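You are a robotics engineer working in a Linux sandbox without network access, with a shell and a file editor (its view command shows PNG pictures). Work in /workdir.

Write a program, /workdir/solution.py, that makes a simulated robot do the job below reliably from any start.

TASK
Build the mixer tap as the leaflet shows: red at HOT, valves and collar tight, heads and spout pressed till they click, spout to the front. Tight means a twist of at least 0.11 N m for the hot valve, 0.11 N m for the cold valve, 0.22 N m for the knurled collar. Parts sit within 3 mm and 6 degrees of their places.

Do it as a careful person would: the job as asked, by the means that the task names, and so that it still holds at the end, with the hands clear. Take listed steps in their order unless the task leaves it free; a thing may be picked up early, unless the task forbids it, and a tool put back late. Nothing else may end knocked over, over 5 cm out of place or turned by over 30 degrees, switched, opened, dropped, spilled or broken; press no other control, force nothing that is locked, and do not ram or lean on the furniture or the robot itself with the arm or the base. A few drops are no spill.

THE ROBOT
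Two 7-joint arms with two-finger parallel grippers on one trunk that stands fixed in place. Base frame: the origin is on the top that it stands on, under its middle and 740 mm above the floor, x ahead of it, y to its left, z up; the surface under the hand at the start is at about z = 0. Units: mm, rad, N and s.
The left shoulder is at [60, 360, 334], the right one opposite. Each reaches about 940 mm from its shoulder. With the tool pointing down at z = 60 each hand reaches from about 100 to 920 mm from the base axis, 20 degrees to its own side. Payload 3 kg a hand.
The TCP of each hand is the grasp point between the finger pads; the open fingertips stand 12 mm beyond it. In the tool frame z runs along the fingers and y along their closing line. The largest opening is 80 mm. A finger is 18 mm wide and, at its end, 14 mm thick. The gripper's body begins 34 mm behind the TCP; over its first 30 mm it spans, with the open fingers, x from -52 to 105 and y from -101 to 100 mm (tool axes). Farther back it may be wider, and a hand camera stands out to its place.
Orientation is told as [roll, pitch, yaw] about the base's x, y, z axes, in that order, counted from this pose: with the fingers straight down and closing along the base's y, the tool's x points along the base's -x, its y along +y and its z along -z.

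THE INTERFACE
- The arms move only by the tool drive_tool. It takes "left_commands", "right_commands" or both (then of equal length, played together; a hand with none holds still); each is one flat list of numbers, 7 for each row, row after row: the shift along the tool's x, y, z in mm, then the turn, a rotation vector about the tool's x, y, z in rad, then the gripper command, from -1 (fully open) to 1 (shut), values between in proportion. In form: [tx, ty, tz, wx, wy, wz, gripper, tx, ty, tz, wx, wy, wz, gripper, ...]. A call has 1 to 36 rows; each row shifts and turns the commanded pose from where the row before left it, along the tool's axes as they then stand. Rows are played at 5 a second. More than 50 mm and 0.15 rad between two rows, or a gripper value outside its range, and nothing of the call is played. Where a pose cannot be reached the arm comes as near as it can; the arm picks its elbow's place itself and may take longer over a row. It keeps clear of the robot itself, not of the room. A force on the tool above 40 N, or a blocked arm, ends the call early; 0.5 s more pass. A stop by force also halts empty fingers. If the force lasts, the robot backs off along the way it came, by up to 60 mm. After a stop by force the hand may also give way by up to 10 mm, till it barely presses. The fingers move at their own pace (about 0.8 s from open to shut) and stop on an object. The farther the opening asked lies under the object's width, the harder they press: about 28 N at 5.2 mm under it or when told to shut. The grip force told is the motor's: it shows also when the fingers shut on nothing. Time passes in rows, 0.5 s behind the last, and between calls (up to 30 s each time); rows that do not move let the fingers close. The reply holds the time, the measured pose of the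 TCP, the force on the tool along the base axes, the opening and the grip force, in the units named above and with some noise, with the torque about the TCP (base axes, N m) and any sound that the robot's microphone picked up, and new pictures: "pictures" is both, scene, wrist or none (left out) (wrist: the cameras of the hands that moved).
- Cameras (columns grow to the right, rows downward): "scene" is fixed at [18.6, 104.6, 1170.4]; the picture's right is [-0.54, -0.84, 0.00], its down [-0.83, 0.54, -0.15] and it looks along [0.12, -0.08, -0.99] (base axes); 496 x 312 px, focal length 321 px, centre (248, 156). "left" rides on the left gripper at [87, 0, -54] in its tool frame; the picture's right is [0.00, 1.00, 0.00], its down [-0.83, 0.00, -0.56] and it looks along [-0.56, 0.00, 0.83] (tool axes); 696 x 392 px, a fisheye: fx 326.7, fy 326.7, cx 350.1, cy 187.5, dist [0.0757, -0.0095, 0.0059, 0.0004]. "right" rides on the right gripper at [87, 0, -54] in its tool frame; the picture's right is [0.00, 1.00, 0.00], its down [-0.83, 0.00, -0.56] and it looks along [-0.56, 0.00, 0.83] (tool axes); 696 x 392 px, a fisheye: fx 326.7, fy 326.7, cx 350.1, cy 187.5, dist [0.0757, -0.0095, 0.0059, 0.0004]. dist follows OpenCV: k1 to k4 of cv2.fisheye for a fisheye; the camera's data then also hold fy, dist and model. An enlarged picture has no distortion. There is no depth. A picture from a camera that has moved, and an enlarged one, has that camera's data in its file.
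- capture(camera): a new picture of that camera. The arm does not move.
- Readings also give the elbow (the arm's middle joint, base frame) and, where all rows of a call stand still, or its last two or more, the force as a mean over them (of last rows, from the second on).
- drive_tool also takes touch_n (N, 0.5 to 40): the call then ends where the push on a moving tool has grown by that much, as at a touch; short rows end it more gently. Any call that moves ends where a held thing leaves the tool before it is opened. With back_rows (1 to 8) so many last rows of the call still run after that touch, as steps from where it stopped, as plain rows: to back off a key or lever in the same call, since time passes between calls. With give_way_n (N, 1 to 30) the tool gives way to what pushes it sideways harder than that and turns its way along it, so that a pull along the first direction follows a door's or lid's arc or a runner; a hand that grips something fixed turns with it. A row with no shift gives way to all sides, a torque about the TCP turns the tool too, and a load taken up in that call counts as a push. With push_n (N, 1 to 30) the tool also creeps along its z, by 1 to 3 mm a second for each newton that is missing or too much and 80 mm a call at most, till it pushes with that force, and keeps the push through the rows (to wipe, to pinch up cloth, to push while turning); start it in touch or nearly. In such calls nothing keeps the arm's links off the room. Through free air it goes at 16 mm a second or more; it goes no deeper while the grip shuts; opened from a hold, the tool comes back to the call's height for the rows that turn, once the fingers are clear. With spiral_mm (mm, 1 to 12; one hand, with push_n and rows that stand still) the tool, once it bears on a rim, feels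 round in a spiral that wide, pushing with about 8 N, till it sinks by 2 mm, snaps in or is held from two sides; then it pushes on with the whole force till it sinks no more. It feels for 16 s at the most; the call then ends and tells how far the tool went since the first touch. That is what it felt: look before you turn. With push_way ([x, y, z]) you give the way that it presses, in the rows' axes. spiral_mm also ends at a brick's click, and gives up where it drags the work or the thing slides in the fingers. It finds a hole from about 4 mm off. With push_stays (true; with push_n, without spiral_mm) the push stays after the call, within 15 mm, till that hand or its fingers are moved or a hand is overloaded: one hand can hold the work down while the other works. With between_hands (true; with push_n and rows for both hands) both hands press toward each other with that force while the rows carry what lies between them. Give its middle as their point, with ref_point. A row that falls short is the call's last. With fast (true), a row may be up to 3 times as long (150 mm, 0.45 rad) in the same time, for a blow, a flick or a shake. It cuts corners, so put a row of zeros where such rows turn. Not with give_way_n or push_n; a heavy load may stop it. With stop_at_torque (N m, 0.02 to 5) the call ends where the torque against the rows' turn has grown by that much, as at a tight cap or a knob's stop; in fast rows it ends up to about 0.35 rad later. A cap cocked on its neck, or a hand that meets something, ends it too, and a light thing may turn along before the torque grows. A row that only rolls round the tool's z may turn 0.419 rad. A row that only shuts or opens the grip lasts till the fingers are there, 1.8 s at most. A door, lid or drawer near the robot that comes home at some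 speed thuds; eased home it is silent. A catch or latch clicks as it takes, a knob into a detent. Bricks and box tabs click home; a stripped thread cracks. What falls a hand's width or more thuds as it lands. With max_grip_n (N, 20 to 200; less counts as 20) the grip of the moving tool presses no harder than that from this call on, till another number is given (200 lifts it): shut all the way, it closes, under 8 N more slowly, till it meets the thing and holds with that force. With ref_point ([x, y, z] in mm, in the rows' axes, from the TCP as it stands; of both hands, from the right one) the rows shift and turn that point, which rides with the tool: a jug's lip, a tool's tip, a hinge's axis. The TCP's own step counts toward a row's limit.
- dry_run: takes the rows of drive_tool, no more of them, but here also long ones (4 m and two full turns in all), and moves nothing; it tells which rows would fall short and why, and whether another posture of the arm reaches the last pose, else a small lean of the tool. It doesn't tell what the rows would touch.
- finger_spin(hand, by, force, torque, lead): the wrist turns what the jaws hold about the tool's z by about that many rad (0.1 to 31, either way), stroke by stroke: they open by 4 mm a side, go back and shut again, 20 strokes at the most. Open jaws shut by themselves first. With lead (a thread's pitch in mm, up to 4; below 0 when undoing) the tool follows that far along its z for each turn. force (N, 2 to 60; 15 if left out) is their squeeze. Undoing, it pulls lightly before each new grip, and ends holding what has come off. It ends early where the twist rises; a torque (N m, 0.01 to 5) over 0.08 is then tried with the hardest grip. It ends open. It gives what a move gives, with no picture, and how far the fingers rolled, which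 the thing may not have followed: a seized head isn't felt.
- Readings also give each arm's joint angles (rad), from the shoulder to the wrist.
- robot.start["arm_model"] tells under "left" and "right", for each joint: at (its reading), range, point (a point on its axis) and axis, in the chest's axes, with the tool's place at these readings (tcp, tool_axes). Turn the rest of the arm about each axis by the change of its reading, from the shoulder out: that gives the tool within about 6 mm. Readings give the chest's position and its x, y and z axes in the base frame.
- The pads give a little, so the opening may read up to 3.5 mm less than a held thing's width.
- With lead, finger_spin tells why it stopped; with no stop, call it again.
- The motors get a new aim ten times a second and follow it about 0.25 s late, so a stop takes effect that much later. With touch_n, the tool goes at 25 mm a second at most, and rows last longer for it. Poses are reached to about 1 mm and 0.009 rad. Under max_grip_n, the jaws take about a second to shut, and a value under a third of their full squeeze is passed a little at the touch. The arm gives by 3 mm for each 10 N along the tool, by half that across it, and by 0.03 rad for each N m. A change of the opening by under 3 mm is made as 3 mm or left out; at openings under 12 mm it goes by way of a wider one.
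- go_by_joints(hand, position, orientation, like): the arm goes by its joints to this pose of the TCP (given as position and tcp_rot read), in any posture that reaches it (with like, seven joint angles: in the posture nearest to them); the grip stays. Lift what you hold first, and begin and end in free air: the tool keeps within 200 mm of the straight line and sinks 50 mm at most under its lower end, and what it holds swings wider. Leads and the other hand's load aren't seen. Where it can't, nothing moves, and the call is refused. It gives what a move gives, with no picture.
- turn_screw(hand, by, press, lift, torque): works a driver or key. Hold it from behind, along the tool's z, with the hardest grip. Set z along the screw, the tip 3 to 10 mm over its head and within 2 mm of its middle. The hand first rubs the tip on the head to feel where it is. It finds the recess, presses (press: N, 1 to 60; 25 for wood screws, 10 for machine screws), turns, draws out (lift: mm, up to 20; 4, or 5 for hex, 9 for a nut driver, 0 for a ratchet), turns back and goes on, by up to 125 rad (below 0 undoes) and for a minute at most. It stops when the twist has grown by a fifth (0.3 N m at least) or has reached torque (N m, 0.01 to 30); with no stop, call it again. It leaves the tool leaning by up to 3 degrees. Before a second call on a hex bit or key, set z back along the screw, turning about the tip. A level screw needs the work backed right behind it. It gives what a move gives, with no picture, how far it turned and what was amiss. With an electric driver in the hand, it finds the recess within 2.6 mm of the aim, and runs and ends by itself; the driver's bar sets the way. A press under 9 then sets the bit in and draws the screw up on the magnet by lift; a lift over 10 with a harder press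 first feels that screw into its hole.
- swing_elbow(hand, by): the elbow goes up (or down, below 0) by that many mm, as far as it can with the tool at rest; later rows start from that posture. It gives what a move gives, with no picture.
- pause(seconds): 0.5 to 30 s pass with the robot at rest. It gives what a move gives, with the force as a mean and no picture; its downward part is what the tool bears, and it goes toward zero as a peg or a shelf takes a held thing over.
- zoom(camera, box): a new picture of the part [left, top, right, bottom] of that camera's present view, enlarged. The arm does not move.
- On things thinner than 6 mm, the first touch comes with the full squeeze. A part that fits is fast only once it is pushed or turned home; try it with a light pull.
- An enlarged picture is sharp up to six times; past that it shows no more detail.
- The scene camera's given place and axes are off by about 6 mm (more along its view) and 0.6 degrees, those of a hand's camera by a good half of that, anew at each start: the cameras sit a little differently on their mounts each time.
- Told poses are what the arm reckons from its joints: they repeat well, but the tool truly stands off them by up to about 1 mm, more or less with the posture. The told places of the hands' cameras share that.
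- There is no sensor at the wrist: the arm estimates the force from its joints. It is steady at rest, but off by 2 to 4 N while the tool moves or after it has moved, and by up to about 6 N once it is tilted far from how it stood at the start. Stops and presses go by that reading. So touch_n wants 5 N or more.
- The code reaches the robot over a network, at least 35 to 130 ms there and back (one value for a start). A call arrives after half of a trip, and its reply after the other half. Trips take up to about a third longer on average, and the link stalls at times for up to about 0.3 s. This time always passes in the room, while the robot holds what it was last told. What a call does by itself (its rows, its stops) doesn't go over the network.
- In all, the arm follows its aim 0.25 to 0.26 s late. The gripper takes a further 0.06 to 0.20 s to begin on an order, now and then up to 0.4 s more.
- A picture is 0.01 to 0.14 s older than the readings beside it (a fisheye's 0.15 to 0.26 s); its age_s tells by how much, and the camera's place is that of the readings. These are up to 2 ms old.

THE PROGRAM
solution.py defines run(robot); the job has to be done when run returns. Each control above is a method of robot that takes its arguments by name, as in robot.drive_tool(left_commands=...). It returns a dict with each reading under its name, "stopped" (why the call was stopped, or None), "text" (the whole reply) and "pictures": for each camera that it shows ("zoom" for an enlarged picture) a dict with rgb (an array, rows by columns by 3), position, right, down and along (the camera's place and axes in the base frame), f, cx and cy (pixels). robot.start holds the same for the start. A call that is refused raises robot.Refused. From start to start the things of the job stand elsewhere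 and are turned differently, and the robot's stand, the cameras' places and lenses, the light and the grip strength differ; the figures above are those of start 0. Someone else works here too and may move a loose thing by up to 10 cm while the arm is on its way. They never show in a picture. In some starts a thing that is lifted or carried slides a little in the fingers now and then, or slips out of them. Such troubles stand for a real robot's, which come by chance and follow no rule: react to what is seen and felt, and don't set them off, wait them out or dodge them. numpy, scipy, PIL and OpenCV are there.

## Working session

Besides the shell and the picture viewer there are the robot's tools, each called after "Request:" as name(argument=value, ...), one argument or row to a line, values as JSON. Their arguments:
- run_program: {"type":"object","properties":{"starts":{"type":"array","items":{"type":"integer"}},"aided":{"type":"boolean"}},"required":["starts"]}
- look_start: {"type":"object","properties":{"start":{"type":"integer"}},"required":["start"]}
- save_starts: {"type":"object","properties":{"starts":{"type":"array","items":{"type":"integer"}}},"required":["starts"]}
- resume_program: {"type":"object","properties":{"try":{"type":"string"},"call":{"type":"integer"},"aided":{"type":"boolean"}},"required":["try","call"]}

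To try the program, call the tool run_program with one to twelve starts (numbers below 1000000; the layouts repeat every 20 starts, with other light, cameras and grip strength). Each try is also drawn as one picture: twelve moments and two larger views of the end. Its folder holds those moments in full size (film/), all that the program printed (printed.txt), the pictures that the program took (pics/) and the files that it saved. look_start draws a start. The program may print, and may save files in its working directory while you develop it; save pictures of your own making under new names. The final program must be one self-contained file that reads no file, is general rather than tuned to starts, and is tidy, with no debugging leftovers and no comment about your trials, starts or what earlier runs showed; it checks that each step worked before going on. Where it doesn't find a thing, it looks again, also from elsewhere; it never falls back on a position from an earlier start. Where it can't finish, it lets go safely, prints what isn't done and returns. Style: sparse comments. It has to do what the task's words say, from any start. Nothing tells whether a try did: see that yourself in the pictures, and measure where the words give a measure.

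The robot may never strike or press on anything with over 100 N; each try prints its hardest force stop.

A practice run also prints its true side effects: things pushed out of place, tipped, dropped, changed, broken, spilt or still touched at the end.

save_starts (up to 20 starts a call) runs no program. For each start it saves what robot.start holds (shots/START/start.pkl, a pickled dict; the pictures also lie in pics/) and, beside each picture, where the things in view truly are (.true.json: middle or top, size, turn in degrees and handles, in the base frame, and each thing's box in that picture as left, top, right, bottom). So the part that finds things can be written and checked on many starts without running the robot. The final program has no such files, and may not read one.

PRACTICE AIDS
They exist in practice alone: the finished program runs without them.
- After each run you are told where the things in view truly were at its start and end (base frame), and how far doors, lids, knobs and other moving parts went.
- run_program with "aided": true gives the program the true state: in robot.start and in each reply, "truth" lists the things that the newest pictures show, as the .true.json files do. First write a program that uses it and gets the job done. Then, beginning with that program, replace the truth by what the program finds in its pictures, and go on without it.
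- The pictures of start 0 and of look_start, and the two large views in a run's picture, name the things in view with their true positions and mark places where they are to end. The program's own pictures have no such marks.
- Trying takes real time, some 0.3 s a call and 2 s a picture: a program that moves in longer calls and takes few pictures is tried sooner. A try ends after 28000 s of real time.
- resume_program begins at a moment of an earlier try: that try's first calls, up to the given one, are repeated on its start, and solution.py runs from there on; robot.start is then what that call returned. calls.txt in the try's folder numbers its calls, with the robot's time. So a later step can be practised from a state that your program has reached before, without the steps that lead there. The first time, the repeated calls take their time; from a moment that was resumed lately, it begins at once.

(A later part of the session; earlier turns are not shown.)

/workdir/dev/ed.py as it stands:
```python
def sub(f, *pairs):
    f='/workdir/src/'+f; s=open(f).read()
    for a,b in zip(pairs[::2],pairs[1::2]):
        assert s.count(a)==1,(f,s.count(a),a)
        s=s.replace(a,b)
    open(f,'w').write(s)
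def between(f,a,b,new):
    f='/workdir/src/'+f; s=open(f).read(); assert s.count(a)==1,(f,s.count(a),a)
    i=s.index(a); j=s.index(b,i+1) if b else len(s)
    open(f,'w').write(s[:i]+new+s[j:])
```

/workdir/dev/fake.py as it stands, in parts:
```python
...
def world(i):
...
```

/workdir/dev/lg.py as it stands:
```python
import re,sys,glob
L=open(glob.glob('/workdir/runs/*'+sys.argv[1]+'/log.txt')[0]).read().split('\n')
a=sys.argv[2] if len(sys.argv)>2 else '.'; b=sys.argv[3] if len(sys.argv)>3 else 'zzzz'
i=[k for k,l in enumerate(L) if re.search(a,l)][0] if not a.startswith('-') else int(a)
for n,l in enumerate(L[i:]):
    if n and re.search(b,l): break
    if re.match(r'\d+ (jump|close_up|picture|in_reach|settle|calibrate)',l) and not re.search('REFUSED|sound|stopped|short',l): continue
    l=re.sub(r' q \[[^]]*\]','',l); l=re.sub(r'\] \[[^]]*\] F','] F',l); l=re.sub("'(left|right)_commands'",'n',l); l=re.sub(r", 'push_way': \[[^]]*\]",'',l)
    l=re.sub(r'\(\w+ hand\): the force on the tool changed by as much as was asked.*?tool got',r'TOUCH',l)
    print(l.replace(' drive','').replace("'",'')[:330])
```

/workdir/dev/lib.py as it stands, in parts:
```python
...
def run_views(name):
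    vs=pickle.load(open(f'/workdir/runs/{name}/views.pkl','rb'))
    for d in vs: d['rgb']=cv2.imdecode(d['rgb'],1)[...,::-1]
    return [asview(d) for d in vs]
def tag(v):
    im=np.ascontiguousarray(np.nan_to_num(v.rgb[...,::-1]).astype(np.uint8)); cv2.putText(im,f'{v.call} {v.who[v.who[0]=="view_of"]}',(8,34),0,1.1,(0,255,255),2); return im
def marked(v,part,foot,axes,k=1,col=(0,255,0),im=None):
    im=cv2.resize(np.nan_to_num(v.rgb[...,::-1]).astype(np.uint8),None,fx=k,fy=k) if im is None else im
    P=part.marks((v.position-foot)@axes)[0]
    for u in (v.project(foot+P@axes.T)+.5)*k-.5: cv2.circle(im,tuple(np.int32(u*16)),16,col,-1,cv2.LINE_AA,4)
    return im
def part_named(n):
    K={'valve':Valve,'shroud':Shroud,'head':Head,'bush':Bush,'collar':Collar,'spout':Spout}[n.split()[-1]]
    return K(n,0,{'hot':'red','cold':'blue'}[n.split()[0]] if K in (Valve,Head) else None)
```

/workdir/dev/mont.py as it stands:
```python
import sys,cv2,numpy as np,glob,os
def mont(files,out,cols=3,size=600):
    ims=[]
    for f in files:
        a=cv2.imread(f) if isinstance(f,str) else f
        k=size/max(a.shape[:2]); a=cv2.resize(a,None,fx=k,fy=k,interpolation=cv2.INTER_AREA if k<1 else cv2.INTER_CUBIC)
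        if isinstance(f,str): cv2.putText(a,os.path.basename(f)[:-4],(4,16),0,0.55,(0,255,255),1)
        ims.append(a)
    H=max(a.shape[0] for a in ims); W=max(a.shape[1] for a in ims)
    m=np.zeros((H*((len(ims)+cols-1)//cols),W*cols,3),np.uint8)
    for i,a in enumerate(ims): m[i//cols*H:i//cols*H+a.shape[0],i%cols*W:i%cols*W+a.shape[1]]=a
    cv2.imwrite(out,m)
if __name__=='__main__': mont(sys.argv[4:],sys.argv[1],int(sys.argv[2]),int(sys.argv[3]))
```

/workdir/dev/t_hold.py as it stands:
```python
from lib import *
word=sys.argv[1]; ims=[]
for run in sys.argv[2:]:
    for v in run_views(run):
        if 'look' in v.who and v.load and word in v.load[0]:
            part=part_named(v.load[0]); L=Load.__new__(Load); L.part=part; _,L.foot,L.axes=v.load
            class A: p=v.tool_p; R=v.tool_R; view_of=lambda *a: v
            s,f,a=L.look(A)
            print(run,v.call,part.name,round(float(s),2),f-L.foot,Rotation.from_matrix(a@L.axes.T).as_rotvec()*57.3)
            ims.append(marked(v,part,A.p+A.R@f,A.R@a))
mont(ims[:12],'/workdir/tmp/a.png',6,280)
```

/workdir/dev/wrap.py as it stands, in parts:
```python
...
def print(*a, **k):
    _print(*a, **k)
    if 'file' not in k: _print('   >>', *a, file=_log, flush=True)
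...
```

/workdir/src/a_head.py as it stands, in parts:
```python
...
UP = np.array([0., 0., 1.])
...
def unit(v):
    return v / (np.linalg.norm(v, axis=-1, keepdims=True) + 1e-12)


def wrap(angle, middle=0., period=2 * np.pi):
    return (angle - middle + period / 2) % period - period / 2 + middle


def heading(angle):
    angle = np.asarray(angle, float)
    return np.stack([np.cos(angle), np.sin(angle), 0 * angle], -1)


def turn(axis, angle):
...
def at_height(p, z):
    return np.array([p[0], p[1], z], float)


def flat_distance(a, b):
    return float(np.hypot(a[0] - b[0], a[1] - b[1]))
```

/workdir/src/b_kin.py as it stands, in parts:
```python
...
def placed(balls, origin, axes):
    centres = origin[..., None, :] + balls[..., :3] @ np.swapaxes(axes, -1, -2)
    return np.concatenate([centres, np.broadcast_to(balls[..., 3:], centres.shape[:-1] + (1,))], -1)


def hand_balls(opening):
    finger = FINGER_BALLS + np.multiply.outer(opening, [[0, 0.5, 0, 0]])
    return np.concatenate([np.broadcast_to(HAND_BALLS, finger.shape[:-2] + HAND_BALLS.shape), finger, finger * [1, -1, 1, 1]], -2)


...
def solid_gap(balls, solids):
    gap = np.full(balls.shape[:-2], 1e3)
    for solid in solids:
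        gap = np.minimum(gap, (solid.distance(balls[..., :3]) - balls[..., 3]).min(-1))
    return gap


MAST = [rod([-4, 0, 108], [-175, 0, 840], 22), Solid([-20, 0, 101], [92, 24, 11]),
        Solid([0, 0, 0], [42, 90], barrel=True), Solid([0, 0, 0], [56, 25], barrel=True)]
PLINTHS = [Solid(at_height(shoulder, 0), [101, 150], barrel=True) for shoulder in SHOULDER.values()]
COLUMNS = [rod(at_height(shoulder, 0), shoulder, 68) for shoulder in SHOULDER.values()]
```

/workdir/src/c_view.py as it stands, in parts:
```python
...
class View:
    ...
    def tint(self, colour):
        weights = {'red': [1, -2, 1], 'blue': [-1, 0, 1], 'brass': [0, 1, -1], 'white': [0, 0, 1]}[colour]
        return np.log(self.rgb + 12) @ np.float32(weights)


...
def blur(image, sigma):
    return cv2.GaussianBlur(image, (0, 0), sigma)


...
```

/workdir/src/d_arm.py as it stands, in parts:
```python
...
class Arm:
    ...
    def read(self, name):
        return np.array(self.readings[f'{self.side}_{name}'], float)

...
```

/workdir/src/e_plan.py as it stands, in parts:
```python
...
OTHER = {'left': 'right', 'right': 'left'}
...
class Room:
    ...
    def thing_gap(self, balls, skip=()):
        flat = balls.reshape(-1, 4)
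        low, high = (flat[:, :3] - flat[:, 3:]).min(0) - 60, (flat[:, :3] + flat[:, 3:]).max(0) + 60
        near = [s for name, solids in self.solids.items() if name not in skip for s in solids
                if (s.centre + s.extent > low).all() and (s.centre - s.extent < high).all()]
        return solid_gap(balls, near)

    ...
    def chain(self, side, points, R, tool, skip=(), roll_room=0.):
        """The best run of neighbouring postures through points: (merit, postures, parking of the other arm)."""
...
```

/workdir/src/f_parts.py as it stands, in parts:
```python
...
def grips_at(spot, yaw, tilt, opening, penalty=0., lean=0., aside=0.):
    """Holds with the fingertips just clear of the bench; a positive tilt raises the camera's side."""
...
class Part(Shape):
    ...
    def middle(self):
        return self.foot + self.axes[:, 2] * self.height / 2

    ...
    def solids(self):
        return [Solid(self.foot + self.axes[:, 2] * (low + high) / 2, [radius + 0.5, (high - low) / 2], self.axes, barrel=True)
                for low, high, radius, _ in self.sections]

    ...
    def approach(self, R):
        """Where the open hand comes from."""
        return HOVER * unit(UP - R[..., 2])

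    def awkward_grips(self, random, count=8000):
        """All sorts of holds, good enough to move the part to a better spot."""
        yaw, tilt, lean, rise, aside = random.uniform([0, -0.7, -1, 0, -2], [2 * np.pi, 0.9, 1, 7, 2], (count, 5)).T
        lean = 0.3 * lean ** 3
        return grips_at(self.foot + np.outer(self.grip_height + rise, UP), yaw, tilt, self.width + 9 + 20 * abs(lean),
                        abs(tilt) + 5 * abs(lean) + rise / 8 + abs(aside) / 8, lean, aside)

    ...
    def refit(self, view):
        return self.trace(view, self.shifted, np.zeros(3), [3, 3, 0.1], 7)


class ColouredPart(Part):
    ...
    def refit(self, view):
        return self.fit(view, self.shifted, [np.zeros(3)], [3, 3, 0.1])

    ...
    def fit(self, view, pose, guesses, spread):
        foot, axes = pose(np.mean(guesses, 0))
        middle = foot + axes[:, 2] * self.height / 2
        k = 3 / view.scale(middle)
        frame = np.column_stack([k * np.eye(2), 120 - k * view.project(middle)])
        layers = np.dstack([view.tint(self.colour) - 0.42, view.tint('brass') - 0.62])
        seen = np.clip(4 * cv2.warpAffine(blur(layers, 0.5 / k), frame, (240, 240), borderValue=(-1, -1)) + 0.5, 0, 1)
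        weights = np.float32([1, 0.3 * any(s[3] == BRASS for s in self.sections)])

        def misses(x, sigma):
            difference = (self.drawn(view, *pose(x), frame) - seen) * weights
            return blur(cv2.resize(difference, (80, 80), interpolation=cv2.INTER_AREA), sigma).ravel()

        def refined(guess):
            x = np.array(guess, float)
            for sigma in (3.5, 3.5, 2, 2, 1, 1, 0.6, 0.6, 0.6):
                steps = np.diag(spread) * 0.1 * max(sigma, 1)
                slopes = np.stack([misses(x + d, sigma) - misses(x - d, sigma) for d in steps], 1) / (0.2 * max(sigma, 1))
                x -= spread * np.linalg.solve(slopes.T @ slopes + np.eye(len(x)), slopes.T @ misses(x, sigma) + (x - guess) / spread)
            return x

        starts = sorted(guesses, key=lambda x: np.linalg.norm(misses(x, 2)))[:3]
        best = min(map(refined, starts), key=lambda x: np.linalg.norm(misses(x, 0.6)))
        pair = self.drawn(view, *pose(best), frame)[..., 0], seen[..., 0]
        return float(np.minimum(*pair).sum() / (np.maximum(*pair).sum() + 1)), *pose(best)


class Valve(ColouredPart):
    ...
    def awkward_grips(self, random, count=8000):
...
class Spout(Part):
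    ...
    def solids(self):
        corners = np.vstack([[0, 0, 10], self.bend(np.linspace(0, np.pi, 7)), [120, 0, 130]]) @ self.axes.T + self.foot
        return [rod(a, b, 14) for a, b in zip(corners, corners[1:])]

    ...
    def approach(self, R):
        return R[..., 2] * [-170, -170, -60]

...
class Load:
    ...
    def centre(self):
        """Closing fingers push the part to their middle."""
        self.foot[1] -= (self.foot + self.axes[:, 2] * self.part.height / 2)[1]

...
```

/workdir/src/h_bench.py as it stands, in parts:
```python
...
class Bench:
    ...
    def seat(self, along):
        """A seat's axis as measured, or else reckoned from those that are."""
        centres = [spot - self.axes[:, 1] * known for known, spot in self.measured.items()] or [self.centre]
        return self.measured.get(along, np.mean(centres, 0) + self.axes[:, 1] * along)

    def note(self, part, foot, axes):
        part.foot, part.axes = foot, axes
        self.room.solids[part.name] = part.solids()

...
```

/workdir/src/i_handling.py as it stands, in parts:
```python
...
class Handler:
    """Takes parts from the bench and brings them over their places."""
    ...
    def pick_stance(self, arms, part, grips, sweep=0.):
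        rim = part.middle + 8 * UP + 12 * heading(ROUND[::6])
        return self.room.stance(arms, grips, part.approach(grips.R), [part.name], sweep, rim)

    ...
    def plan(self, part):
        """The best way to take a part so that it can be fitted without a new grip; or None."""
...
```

```bash
cd /workdir/dev && cat > t_plan.py <<'E'
from fake import *
import time
for i in map(int,sys.argv[1:]):
    room,b,parts=world(i); H=Handler(room,b); t=time.time(); out=[]
    order=list(range(9))
    if not parts[0].stands: order[:2]=[1,0]
    saved=dict(room.solids); bad=[]
    def relay(part):
        pick=H.pick_stance(H.arms,part,part.awkward_grips(room.random))
        return '%s%.1f t%.2f l%.2f z%d gap%.0f'%(pick.arm.side[0],pick.merit,pick.R[2,0],pick.R[2,1],pick.p[2],float(room.thing_gap(placed(hand_balls(pick.opening),pick.p,pick.R),[part.name]))) if pick else 'NONE'
    for k in order:
        part=parts[k]; plan=H.plan(part)
        if not plan or plan.merit<-2:
            s=f"{part.name} {part.middle[:2].round()} {plan and round(plan.merit,1)} relay {relay(part)}"
            if k>2:
                now=room.solids; room.solids=saved; s+=' early '+relay(part); room.solids=now
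            out.append(s)
        b.note(part,b.seat(part.seat)+part.home*UP,turn(2,np.pi))
    print(i,round(time.time()-t),'s',*out,sep='\n    ' if out else ' ',flush=True)
E
(OMP_NUM_THREADS=1 python t_plan.py 0 1 2 3 4 5 6 7 8 9 > ../tmp/o1 & OMP_NUM_THREADS=1 python t_plan.py 10 11 12 13 14 15 16 17 18 19 > ../tmp/o2; wait); cat ../tmp/o1 ../tmp/o2 | grep -v '^    s$' | grep -v '^    [0-9]*$'
```

```text
0
    knurled collar [193.   6.] None relay NONE early l-3.2 t0.34 l-0.24 z26 gap3
1 16 s
2
    hot valve [442. 341.] None relay l-0.2 t0.03 l0.00 z14 gap29
3
    hot valve [315. 518.] -2.2 relay l-1.2 t0.15 l-0.00 z36 gap5
    cold valve [329. 398.] None relay l-2.5 t0.49 l0.00 z16 gap6
    knurled collar [108. -18.] -2.5 relay l-1.5 t-0.36 l0.02 z19 gap20 early l-1.6 t0.71 l0.01 z20 gap24
4 8 s
5 17 s
6
    shroud 1 [210. 319.] -2.2 relay r-1.6 t-0.44 l-0.00 z38 gap3
7
    shroud 1 [149. 253.] None relay r-2.5 t-0.55 l0.00 z40 gap3
8
    cold valve [306. -29.] None relay l-2.9 t-0.37 l0.00 z16 gap2
    knurled collar [ 185. -334.] None relay NONE early NONE
9
    shroud 1 [188. 248.] None relay r-3.2 t-0.02 l-0.01 z44 gap4
    spout bush [230. 472.] -2.0 relay l-1.2 t0.11 l0.01 z29 gap25 early l-1.2 t0.10 l0.00 z29 gap12
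10
    cold valve [300. 100.] None relay r-1.4 t0.32 l0.00 z16 gap7
11
    hot valve [311. 382.] None relay r-1.0 t-0.25 l0.00 z15 gap8
    cold tap head [ 222. -330.] -2.9 relay r-1.5 t0.76 l0.01 z19 gap21 early r-2.0 t0.74 l0.00 z21 gap11
12
    knurled collar [101.  -9.] None relay r-2.2 t0.42 l0.04 z21 gap16 early r-2.3 t0.37 l0.14 z21 gap19
13
    hot valve [315. 518.] -2.2 relay l-1.2 t0.15 l-0.00 z36 gap5
    cold valve [307. 397.] None relay l-1.5 t0.44 l0.00 z16 gap10
    shroud 1 [ 87. 543.] -2.2 relay l-1.6 t0.08 l-0.01 z39 gap49
14
    hot valve [315. 518.] -2.2 relay l-1.2 t0.15 l-0.00 z36 gap5
    cold valve [395. 359.] None relay l-0.6 t0.24 l0.00 z15 gap7
    shroud 1 [197. 425.] -3.4 relay l-1.6 t0.78 l-0.00 z38 gap25
15
    cold valve [333. 289.] None relay l-1.7 t0.50 l0.00 z16 gap8
    knurled collar [108. -24.] -2.3 relay r-1.7 t0.46 l0.02 z20 gap21 early r-1.5 t0.44 l-0.02 z19 gap21
16 13 s
17 13 s
18
    knurled collar [ 200. -450.] None relay r-1.4 t0.77 l-0.00 z19 gap25 early r-2.1 t0.69 l0.00 z20 gap5
19
    cold tap head [ 246. -321.] -2.2 relay r-1.6 t0.10 l-0.10 z19 gap13 early r-1.5 t0.11 l0.01 z19 gap10
    knurled collar [ 208. -252.] -3.6 relay l-1.9 t0.46 l-0.01 z19 gap7 early l-1.8 t0.05 l0.24 z24 gap9
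```

```bash
cd /workdir/dev && python lg.py 025_start0 '^62[6-9]' '^636' | cut -c1-200; cat > t_why.py <<'E'
from fake import *
i=int(sys.argv[1]); word=sys.argv[2]; zs=eval(sys.argv[3])
room,b,parts=world(i); H=Handler(room,b)
for part in parts:
    if word in part.name: break
    if len(sys.argv)<5: b.note(part,b.seat(part.seat)+part.home*UP,turn(2,np.pi))
print(part.foot,{k:v[0].centre.round() for k,v in room.solids.items() if flat_distance(v[0].centre,part.foot)<160})
for z in zs:
    yaw,tilt,lean=room.random.uniform([0,-.7,-1],[2*np.pi,.9,1],(20000,3)).T; lean=.15*lean**3
    G=grips_at(at_height(part.foot,z),yaw,tilt,part.width+7,0,lean)
    hands=np.concatenate([placed(hand_balls(G.opening),G.p+s*part.approach(G.R),G.R) for s in (0,.15,.4,.7,1)],-2)
    things,robot=room.thing_gap(hands,[part.name]),solid_gap(hands,MAST+PLINTHS+COLUMNS)-2
    g=np.minimum(things,robot); seen=[]
    for k in np.argsort(-g)[:3000]:
        if all(abs(wrap(yaw[k]-y))>.5 for y in seen) and len(seen)<3:
            seen.append(yaw[k]); why=min(((float(solid_gap(hands[k],v)),n) for n,v in room.solids.items() if n!=part.name))
            print(z,'yaw %.2f tilt %.2f lean %.2f things %.1f robot %.1f'%(yaw[k],tilt[k],lean[k],things[k],robot[k]),why[1],[(lambda c:c and round(c[0],1))(room.chain(s,[G.p[k]+part.approach(G.R[k]),G.p[k]],G.R[k],hand_balls(50)[-2:],[part.name])) for s in OTHER])
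E
python t_why.py 0 collar '[19,24,28,32]'; python t_why.py 8 collar '[19,24,28,32]';python t_why.py 9 'shroud 1' '[38,44,50]';python t_why.py 7 'shroud 1' '[38,44,50]'
```

```text
   # look collar 0.53 [192.81   5.22   0.  ] [-0.2  -0.52  0.  ] [0.97 0.23 0.  ] [0. 0. 1.]
630 line<reach<descend r  979.5 [169.0, 17.8, 90.7] F [-1.0, -1.4, 0.7] Tz -0.17 w 58.2
632 line<descend<take r {n: 13, touch_n: 10} 982.7 [186.2, 7.8, 28.5] F [-1.9, -1.0, 1.5] Tz -0.15 w 58.2
633 set_opening<take<move_out r  984.2 [186.2, 9.3, 29.6] F [-1.1, -0.5, 4.8] Tz -0.13 w 9.0
634 line<reach<take r  985.3 [186.2, 8.5, 46.0] F [-2.1, -0.6, 1.5] Tz -0.26 w 0.0 stopped in row 3 (right hand): the held thing left the tool; the commanded pose is now the measured one
   # SETBACK the collar slipped out of the fingers
   >> Stopped: the collar slipped out of the fingers. Not fitted: collar, spout.
635 set_opening<back_off<finish r  986.5 [186.3, 8.4, 45.9] F [-2.2, -0.4, 1.5] Tz -0.27 w 14.0
[193.   6.   0.] {'deck': array([275., 100.,   0.]), 'cold valve': array([275.,  10.,  89.]), 'shroud 2': array([275.,  10.,  84.]), 'cold tap head': array([275.,  10., 137.]), 'spout bush': array([275., 100., 101.]), 'knurled collar': array([193.,   6.,  10.])}
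19 yaw 3.03 tilt 0.50 lean 0.14 things 0.1 robot 11.1 cold tap head [np.float64(-0.1), np.float64(-0.4)]
19 yaw 6.22 tilt -0.06 lean -0.11 things -0.7 robot -0.1 deck [np.float64(-0.2), np.float64(-0.4)]
19 yaw 3.53 tilt 0.42 lean -0.12 things -7.2 robot 21.3 deck [np.float64(-0.2), np.float64(-0.3)]
24 yaw 3.10 tilt 0.58 lean 0.13 things 1.8 robot 2.5 deck [np.float64(-0.6), np.float64(-0.9)]
24 yaw 0.15 tilt -0.08 lean -0.01 things -0.3 robot -0.1 deck [None, None]
24 yaw 5.92 tilt -0.26 lean 0.00 things -6.9 robot 4.6 deck [np.float64(-0.6), np.float64(-0.9)]
28 yaw 3.14 tilt 0.61 lean -0.01 things 0.8 robot 1.5 cold tap head [np.float64(-1.1), np.float64(-1.2)]
28 yaw 0.14 tilt -0.09 lean 0.03 things -0.1 robot -0.5 deck [None, None]
28 yaw 5.93 tilt -0.22 lean -0.04 things -6.6 robot 1.8 deck [np.float64(-0.5), np.float64(-0.8)]
32 yaw 3.11 tilt 0.60 lean 0.09 things 2.0 robot 5.2 deck [np.float64(-0.8), np.float64(-1.0)]
32 yaw 6.15 tilt -0.08 lean -0.01 things 0.1 robot 0.2 deck [np.float64(-0.4), np.float64(-0.3)]
32 yaw 0.37 tilt -0.18 lean 0.11 things -6.7 robot -2.5 deck [None, None]
[ 185. -334.    0.] {'cold valve': array([ 275., -290.,   89.]), 'shroud 2': array([ 275., -290.,   84.]), 'cold tap head': array([ 275., -290.,  137.]), 'knurled collar': array([ 185., -334.,   10.])}
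19 yaw 2.75 tilt -0.25 lean -0.05 things -14.5 robot -14.6 deck [None, None]
19 yaw 3.26 tilt -0.22 lean 0.00 things -19.9 robot -19.8 deck [None, None]
19 yaw 4.08 tilt -0.16 lean -0.05 things -19.4 robot -21.2 deck [None, None]
24 yaw 2.69 tilt -0.19 lean -0.10 things -14.2 robot -13.9 deck [None, None]
24 yaw 3.21 tilt -0.25 lean 0.00 things -15.8 robot -18.2 deck [np.float64(-1.9), np.float64(-2.1)]
24 yaw 4.11 tilt -0.27 lean -0.05 things -20.7 robot -18.7 deck [None, None]
28 yaw 2.82 tilt -0.25 lean -0.13 things -13.4 robot -12.6 deck [None, None]
28 yaw 3.95 tilt -0.10 lean 0.08 things -19.9 robot -19.7 deck [None, None]
28 yaw 0.95 tilt 0.42 lean -0.12 things -21.8 robot -20.5 cold tap head [None, None]
32 yaw 2.74 tilt -0.19 lean -0.13 things -11.7 robot -13.3 deck [None, None]
32 yaw 3.25 tilt -0.31 lean 0.11 things -15.3 robot -14.5 deck [np.float64(-2.0), None]
32 yaw 4.02 tilt -0.14 lean 0.11 things -19.6 robot -17.1 deck [None, None]
[188. 248.   0.] {'deck': array([275., 200.,   0.]), 'seats': array([275., 290.,   0.]), 'hot valve': array([275., 290.,  89.]), 'shroud 1': array([188., 248.,   2.])}
38 yaw 3.03 tilt 0.05 lean -0.06 things 3.5 robot 7.0 seats [np.float64(-1.3), None]
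38 yaw 0.07 tilt 0.02 lean -0.01 things 1.3 robot 0.4 deck [None, np.float64(-1.1)]
38 yaw 2.51 tilt 0.21 lean 0.01 things -10.6 robot -8.3 deck [None, None]
44 yaw 3.11 tilt -0.01 lean -0.00 things 5.0 robot 6.7 deck [None, np.float64(-1.3)]
44 yaw 0.02 tilt 0.01 lean -0.14 things 4.6 robot 3.7 deck [np.float64(-2.1), np.float64(-0.3)]
44 yaw 2.59 tilt 0.21 lean 0.01 things -7.9 robot -7.7 deck [None, None]
50 yaw 3.10 tilt -0.02 lean 0.00 things 6.9 robot 7.9 seats [None, np.float64(-1.0)]
50 yaw 0.07 tilt 0.11 lean -0.10 things 3.1 robot 5.9 deck [np.float64(-1.8), np.float64(-0.3)]
50 yaw 2.58 tilt 0.17 lean 0.06 things -6.1 robot -2.7 deck [None, None]
[149. 253.   0.] {'seats': array([275., 190.,   0.]), 'hot valve': array([275., 190.,  89.]), 'shroud 1': array([149., 253.,   2.]), 'spout bush': array([110., 122.,  11.])}
38 yaw 1.82 tilt -0.54 lean 0.13 things 7.4 robot 7.3 deck [None, np.float64(-0.1)]
38 yaw 4.54 tilt 0.90 lean -0.10 things -2.0 robot 1.3 deck [np.float64(-1.5), np.float64(-1.9)]
38 yaw 5.15 tilt 0.83 lean -0.11 things -1.6 robot -2.7 deck [np.float64(-0.6), np.float64(-0.4)]
44 yaw 1.81 tilt -0.65 lean 0.14 things 8.8 robot 13.1 deck [np.float64(-1.2), np.float64(-0.6)]
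44 yaw 4.57 tilt 0.82 lean -0.05 things 1.0 robot 0.9 deck [np.float64(-1.6), np.float64(-1.5)]
44 yaw 5.17 tilt 0.85 lean -0.15 things 2.1 robot -0.2 hot valve [np.float64(-0.6), np.float64(-0.4)]
50 yaw 1.82 tilt -0.59 lean 0.06 things 10.3 robot 12.0 deck [np.float64(-1.4), np.float64(-0.1)]
50 yaw 4.57 tilt 0.83 lean -0.07 things 2.2 robot 2.3 deck [np.float64(-1.7), np.float64(-1.5)]
50 yaw 5.19 tilt 0.87 lean -0.14 things 0.1 robot 3.9 hot valve [np.float64(-0.5), np.float64(-0.3)]
```

```bash
cd /workdir/dev && python t_why.py 0 collar '[19,24,28]' early; python t_why.py 8 collar '[28]' early; cat > t_look.py <<'E'
from lib import *
ims=[]
for run in sys.argv[2:]:
    for v in run_views(run):
        if 'look_closely' in v.who and v.call<int(sys.argv[1]):
            t=v.tint('blue'); g=cv2.applyColorMap(np.uint8(np.clip((t+.6)/1.6,0,1)*255),cv2.COLORMAP_JET)
            ims+=[tag(v),g]
mont(ims[:12],'/workdir/tmp/a.png',6,270)
E
python t_look.py 126 025_start5 025_start1 025_start4 025_start7; python - <<'E'
from lib import *
for r in ['025_start5','025_start6']:
    print([(v.call,v.who[:2]) for v in run_views(r) if 'look_closely' in v.who])
E
```

```text
[193.   6.   0.] {'deck': array([275., 100.,   0.]), 'shroud 2': array([186.,  77.,   2.]), 'knurled collar': array([193.,   6.,  10.])}
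19 yaw 3.16 tilt 0.43 lean 0.14 things 0.5 robot 22.8 seats [np.float64(-0.1), np.float64(-0.3)]
19 yaw 6.22 tilt -0.06 lean -0.11 things -0.7 robot -0.1 deck [np.float64(-0.2), np.float64(-0.4)]
19 yaw 0.45 tilt -0.49 lean -0.13 things -8.4 robot 8.9 deck [None, None]
24 yaw 3.10 tilt 0.44 lean 0.12 things 1.2 robot 22.2 shroud 2 [np.float64(-0.1), np.float64(-0.4)]
24 yaw 0.04 tilt -0.08 lean -0.11 things -0.2 robot -0.7 deck [np.float64(-0.2), np.float64(-0.4)]
24 yaw 3.60 tilt 0.31 lean 0.01 things -9.6 robot 40.8 deck [np.float64(-0.1), np.float64(-0.4)]
28 yaw 3.18 tilt 0.47 lean 0.12 things 1.5 robot 21.6 shroud 2 [np.float64(-0.1), np.float64(-0.4)]
28 yaw 0.14 tilt -0.09 lean 0.03 things -0.3 robot -0.5 shroud 2 [None, None]
28 yaw 5.93 tilt -0.22 lean -0.04 things -6.6 robot 1.8 deck [np.float64(-0.5), np.float64(-0.8)]
[ 185. -334.    0.] {'knurled collar': array([ 185., -334.,   10.])}
28 yaw 2.80 tilt -0.46 lean 0.14 things -11.6 robot -10.8 deck [None, None]
28 yaw 3.87 tilt -0.09 lean 0.15 things -18.8 robot -19.7 deck [None, None]
28 yaw 0.97 tilt 0.41 lean -0.13 things -20.8 robot -18.1 deck [None, None]
[(105, ['view_of', 'look_closely']), (125, ['view_of', 'look_closely']), (141, ['view_of', 'look_closely'])]
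[(77, ['view_of', 'look_closely']), (209, ['view_of', 'look_closely']), (225, ['view_of', 'look_closely']), (245, ['view_of', 'look_closely'])]
```

View /workdir/tmp/a.png

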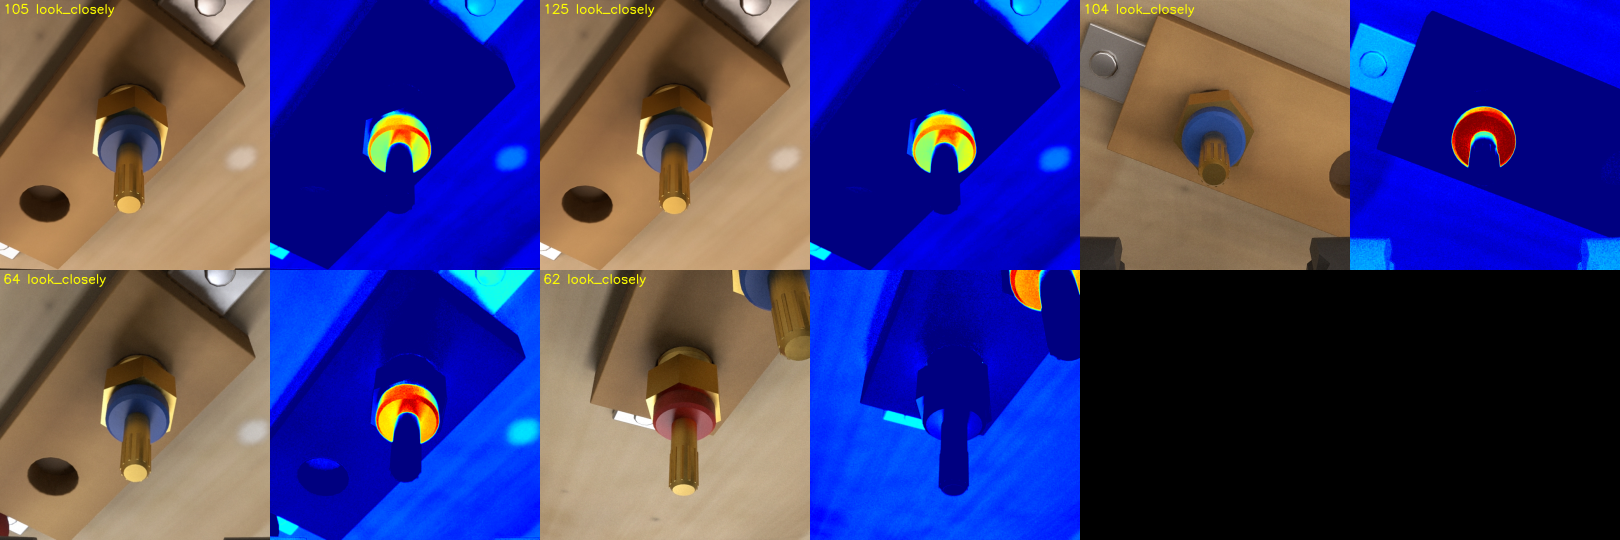

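```bash
cd /workdir/dev && cat t_ident.py; python - <<'E'
from ed import *
sub('f_parts.py','''        layers = np.dstack([view.tint(self.colour) - 0.42, view.tint('brass') - 0.62])
        seen = np.clip(4 * cv2.warpAffine(blur(layers, 0.5 / k), frame, (240, 240), borderValue=(-1, -1)) + 0.5, 0, 1)
''','''        tints = blur(np.dstack([view.tint(self.colour), view.tint('brass')]), 0.5 / k)
        tints = cv2.warpAffine(tints, frame, (240, 240), borderValue=(-1, -1))
        pale = np.clip(np.percentile(tints[..., 0], 98.5) - 0.35, 0.12, 0.42)
        seen = np.clip(4 * (tints - np.float32([pale, 0.62])) + 0.5, 0, 1)
''')
E
cat > t_look.py <<'E'
from lib import *
ims=[]; word=sys.argv[1]; res=[]
for d in sorted(sum((glob.glob(f'/workdir/runs/{a}*/views.pkl') for a in sys.argv[2:]),[])):
    run=d.split('/')[-2]; L=open(d.replace('views.pkl','log.txt')).read().split('\n')
    looks=[l.split() for l in L if '# look ' in l]; vs=[v for v in run_views(run) if 'look_closely' in v.who]
    for l,v in zip(looks,vs):
        name=' '.join(w for w in l[2:4] if w.isalpha())
        if word not in name: continue
        nums=np.array(' '.join(l[2+len(name.split()):]).replace('[',' ').replace(']',' ').split(),float)
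        part=part_named(name); part.foot=nums[1:4]-nums[4:7]
        if len(nums)>=13: x,z=unit(nums[7:10]),unit(nums[10:13]); part.axes=np.stack([x,np.cross(z,x),z],1)
        s,f,a=part.refit(v); c=f+a[:,2]*part.height/2
        T=v.truth; T=T['things'] if isinstance(T,dict) else T or []
        T=[t for t in T if t['name'].split()[-1]==name.split()[-1]]; e=min(((np.array(t['centre'])-c)[:2] for t in T),key=np.linalg.norm,default=np.zeros(2))
        res.append((round(float(s),2),run,v.call,name,nums[0],e.round(1),v,part,f,a))
res.sort(key=lambda r:r[0])
for r in res[:12]: print(*r[:6]); ims.append(marked(*r[6:]))
print(len(res),'worst off',sorted([(round(float(np.linalg.norm(r[5])),1),r[1],r[2]) for r in res])[-4:])
mont(ims,'/workdir/tmp/a.png',6,270)
E
python t_look.py valve 025; python t_look.py head 025 | tail -13 | cut -c1-150 | sed -n '1,3p;$p';  python t_look.py shroud 025| sed -n '1,3p;$p'; python t_look.py bush 02[1-5]| sed -n '1,3p;$p';  python t_look.py collar 02[1-5]
```

```text
from lib import *
import time
P={'hot valve':Valve('hv',0,'red'),'cold valve':Valve('cv',0,'blue'),'hot tap head':Head('hh',0,'red'),'cold tap head':Head('ch',0,'blue'),'valve shroud':Shroud('s',0),'spout bush':Bush('b',0),'knurled collar':Collar('c',0)}
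Z=[z for i in range(20) for z in survey_data(i)[1]]
rng=np.random.default_rng(0)
for n,p in P.items():
    S=[];E=[];O=[];t=time.time()
    for v in Z:
        if v.thing['name']!=n: continue
        c=np.array(v.thing['centre']); top=v.thing['foot_top_z'][1]
        px=v.project(at_height(c+rng.normal(0,1.5,3),min(top,42) if v.thing['tilt']<45 else 14))
        s,p.foot,p.axes=p.identify(v,px); S.append(s); E.append(p.middle-c)
        O.append(max(o.identify(v,px)[0] for o in P.values() if o is not p and o.colour==p.colour))
    S=np.array(S);E=np.array(E)
    print(n,'score',np.sort(S)[:5],np.median(S).round(2),'other',np.sort(O)[-3:],'err',np.sort(np.linalg.norm(E[S>0.6],axis=1))[-3:],E[S>0.6].std(0),round((time.time()-t)/len(S),2))
0.71 025_start12 64 hot valve 0.69 [-0.  -0.3]
0.71 025_start6 77 hot valve 0.62 [0.2 0.1]
0.72 025_start7 62 hot valve 0.68 [0.6 0.3]
0.84 025_start12 192 cold valve 0.52 [ 0.4 -0.3]
0.84 025_start4 201 hot valve 0.84 [-1.1 -2.5]
0.85 025_start10 115 hot valve 0.84 [0.6 0.6]
0.85 025_start10 247 cold valve 0.85 [-0.6  1. ]
0.85 025_start3 111 hot valve 0.85 [-0.2  0.6]
0.87 025_start5 105 cold valve 0.41 [ 0.5 -0.6]
0.88 025_start5 125 cold valve 0.42 [ 0.7 -0.5]
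0.88 025_start5 141 cold valve 0.42 [ 0.4 -0.3]
0.88 025_start6 225 cold valve 0.43 [0.7 0. ]
26 worst off [(1.2, '025_start9', 88), (1.3, '025_start0', 282), (1.6, '025_start9', 231), (2.7, '025_start4', 201)]
0.85 025_start0 520 cold head 0.85 [ 0.1 -1.7]
0.94 025_start2 506 cold head 0.94 [0.2 0.7]
0.97 025_start12 418 cold head 0.97 [0.2 0.5]
10 worst off [(0.7, '025_start2', 506), (0.9, '025_start4', 422), (1.0, '025_start4', 452), (1.7, '025_start0', 520)]
0.64 025_start10 452 cold shroud 0.71 [ 0.4 -0.6]
0.66 025_start12 327 hot shroud 0.76 [-0.8 -0.3]
0.75 025_start0 447 cold shroud 0.76 [0.3 1.5]
18 worst off [(0.9, '025_start9', 386), (1.0, '025_start7', 378), (1.3, '025_start7', 384), (1.5, '025_start0', 447)]
0.69 025_start10 545 bush 0.7 [ 0.9 -0.2]
0.7 025_start12 471 bush 0.71 [-0.2 -0.7]
0.72 025_start12 452 bush 0.71 [ 0.1 -0.7]
9 worst off [(0.6, '025_start0', 559), (0.7, '025_start12', 452), (0.7, '025_start12', 471), (0.9, '025_start10', 545)]
0.45 025_start0 620 collar 0.47 [-0.   0.3]
0.52 021_start17 557 collar 0.51 [ 0.  -0.5]
0.53 025_start0 629 collar 0.53 [0.1 0.8]
0.69 025_start10 598 collar 0.69 [ 0.1 -0.1]
0.71 025_start4 526 collar 0.7 [-0.3 -0.1]
0.8 025_start10 604 collar 0.77 [-0.3 -0.6]
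0.82 025_start2 600 collar 0.83 [ 0.4 -1.1]
7 worst off [(0.5, '021_start17', 557), (0.7, '025_start10', 604), (0.8, '025_start0', 629), (1.2, '025_start2', 600)]
```

View /workdir/tmp/a.png

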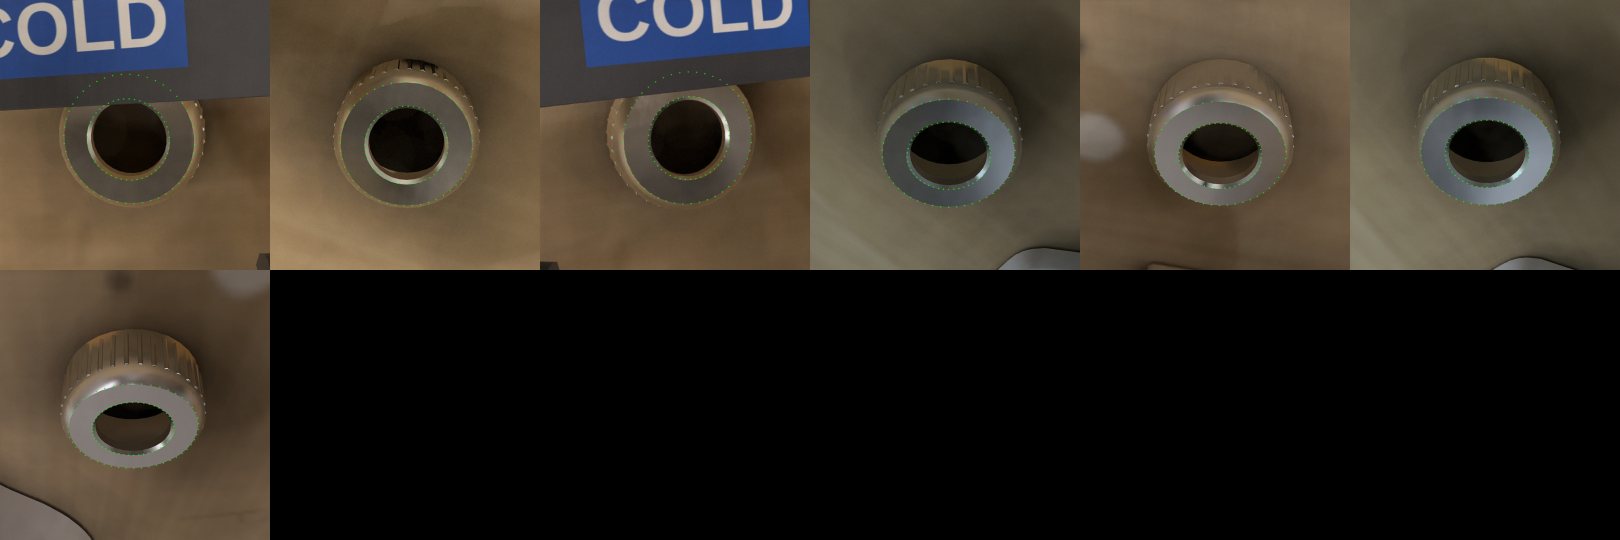

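```bash
cd /workdir/dev && cat >> t_look.py <<'E'
if os.environ.get('FALSE'):
    rng=np.random.default_rng(0); bad=[]
    for r in res:
        v,part,f,a=r[6:]
        for k in range(60//len(res)+1):
            part.foot=f+rng.uniform(8,45)*heading(rng.uniform(0,7)); part.axes=a; s,f2,a2=part.refit(v)
            if np.linalg.norm(f2-f)>3: bad.append(s)
    print('false',word,len(bad),np.sort(bad)[-6:])
E
for w in collar bush shroud head valve; do FALSE=1 python t_look.py $w 025 | tail -1; done; python t_ident.py | head -4
```

```text
false collar 60 [0.03 0.03 0.03 0.1  0.22 0.27]
false bush 57 [0.02 0.02 0.02 0.02 0.03 0.03]
false shroud 66 [0.   0.   0.   0.   0.01 0.01]
false head 31 [0.73 0.73 0.74 0.77 0.83 0.86]
false valve 64 [0.24 0.28 0.28 0.34 0.36 0.37]
hot valve score [0.46 0.5  0.52 0.52 0.53] 0.9 other [0.21 0.21 0.23] err [2.59 2.89 3.62] [0.97 1.14 0.14] 0.4
cold valve score [0.42 0.48 0.5  0.53 0.56] 0.91 other [0.2  0.2  0.22] err [2.56 2.7  2.92] [0.76 1.08 0.2 ] 0.39
hot tap head score [0.07 0.09 0.82 0.97 0.97] 0.98 other [0.24 0.24 0.3 ] err [1.82 1.9  2.01] [0.48 0.82 0.  ] 0.35
cold tap head score [0.17 0.74 0.85 0.88 0.88] 0.94 other [0.26 0.28 0.33] err [2.62 3.61 3.61] [0.62 1.13 0.  ] 0.37
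```

```bash
cd /workdir/dev && python t_hold.py valve 025_start1 025_start3 025_start4 025_start11 025_start0; grep -h '# hold' ../runs/025_start{1,3,4,11,0}/log.txt | head -14 | cut -c1-150
```

```text
025_start1 116 cold valve 0.56 [ 3.58 -0.21 -1.86] [ 0.66 -0.75 -0.24]
025_start1 122 cold valve 0.59 [-0.67 -0.16  0.7 ] [0.29 0.14 0.  ]
025_start1 134 cold valve 0.6 [ 0.14 -0.1  -0.08] [ 0.04 -0.19 -0.03]
025_start1 145 cold valve 0.59 [-0.69 -0.16  1.06] [ 0.17 -0.06 -0.02]
025_start3 121 hot valve 0.6 [ 3.38 -0.05 -2.28] [ 0.32  0.04 -0.12]
025_start3 125 hot valve 0.58 [-0.09  0.01  0.08] [0.   0.13 0.  ]
025_start3 136 hot valve 0.65 [-0.68 -0.14  2.35] [ 0.4   0.31 -0.03]
025_start3 149 hot valve 0.62 [-1.89 -0.16  1.54] [ 0.35 -1.39  0.05]
025_start4 76 cold valve 0.88 [ 2.1  -0.03 -2.7 ] [-0.   -0.54  0.05]
025_start4 81 cold valve 0.79 [-0.04 -0.22  0.02] [ 0.44  0.   -0.  ]
025_start4 213 hot valve 0.64 [ 6.73 -0.09 -4.76] [ 0.66 12.69 -0.29]
025_start4 217 hot valve 0.83 [-1.18 -0.07  0.95] [-0.5  -0.84  0.2 ]
025_start4 228 hot valve 0.8 [-1.21 -0.31  0.28] [0.15 0.08 0.12]
025_start11 129 cold valve 0.08 [-5.71  1.42 -3.3 ] [-0.72 -4.37 -0.01]
025_start11 140 cold valve 0.06 [-7.63  0.21 -2.13] [-0.45 -3.59  0.04]
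025_start0 141 cold valve 0.84 [ 1.72 -0.07 -1.68] [ 0.08 -0.84  0.  ]
025_start0 146 cold valve 0.76 [-0.25  0.02  0.17] [ 0.07 -0.06  0.18]
025_start0 291 hot valve 0.56 [-2.94 -0.09  2.09] [ 0.05 -2.44 -0.01]
025_start0 296 hot valve 0.57 [-0.4   0.06  0.32] [-0.07 -0.3  -0.05]
   # hold 0.57 [ 3.65 -0.24 -1.96] [ 0.7  -0.81 -0.23] TRUE off [1.3 0.1 0.3] tilt 1 vs 0
   # hold 0.61 [-0.64 -0.19  0.67] [ 0.35  0.15 -0.02] TRUE off [-2.5  0.1  2.2] tilt 0 vs 0
   # hold 0.6 [ 0.16 -0.05 -0.09] [-0.08 -0.18 -0.02] TRUE off [-2.5  0.2  2.2] tilt 0 vs 0
   # hold 0.6 [-0.55 -0.19  0.95] [ 0.23 -0.03 -0.04] TRUE off [-2.4  0.   2.6] tilt 0 vs 0
   # hold 0.57 [ 3.43 -0.06 -2.29] [ 0.33  0.07 -0.08] TRUE off [ 0.4 -0.2  0.1] tilt 0 vs 0
   # hold 0.59 [-0.15  0.02  0.14] [-0.05  0.14  0.01] TRUE off [-3.4 -0.3  2.2] tilt 0 vs 0
   # hold 0.66 [-0.72 -0.21  2.38] [ 0.57  0.31 -0.09] TRUE off [-4.2 -0.   4.6] tilt 1 vs 0
   # hold 0.61 [-1.85 -0.11  1.5 ] [ 0.27 -1.39 -0.02] TRUE off [-4.   0.3  4.4] tilt 2 vs 0
   # hold 0.85 [ 2.14 -0.04 -2.75] [ 0.02 -0.5   0.05] TRUE off [ 1.8  0.7 -1.2] tilt 0 vs 0
   # hold 0.8 [-0.02 -0.18 -0.01] [ 0.37 -0.06  0.02] TRUE off [-0.2 -0.   2.2] tilt 0 vs 0
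   # hold 0.64 [ 7.   -0.06 -4.98] [ 0.37 12.6  -0.21] TRUE off [1.2 0.1 2.1] tilt 99 vs 90
   # hold 0.83 [-1.08 -0.05  0.85] [-0.55 -0.9   0.18] TRUE off [-1.5  0.1  2. ] tilt 4 vs 0
   # hold 0.81 [-1.21 -0.3   0.29] [0.17 0.01 0.09] TRUE off [-1.7  0.2  2.1] tilt 3 vs 0
   # hold 0.0 [ 0.26 -0.12 -1.03] [ 0.11 -1.91 -0.33] TRUE off [-0.2 -0.   0.2] tilt 0 vs 0
```

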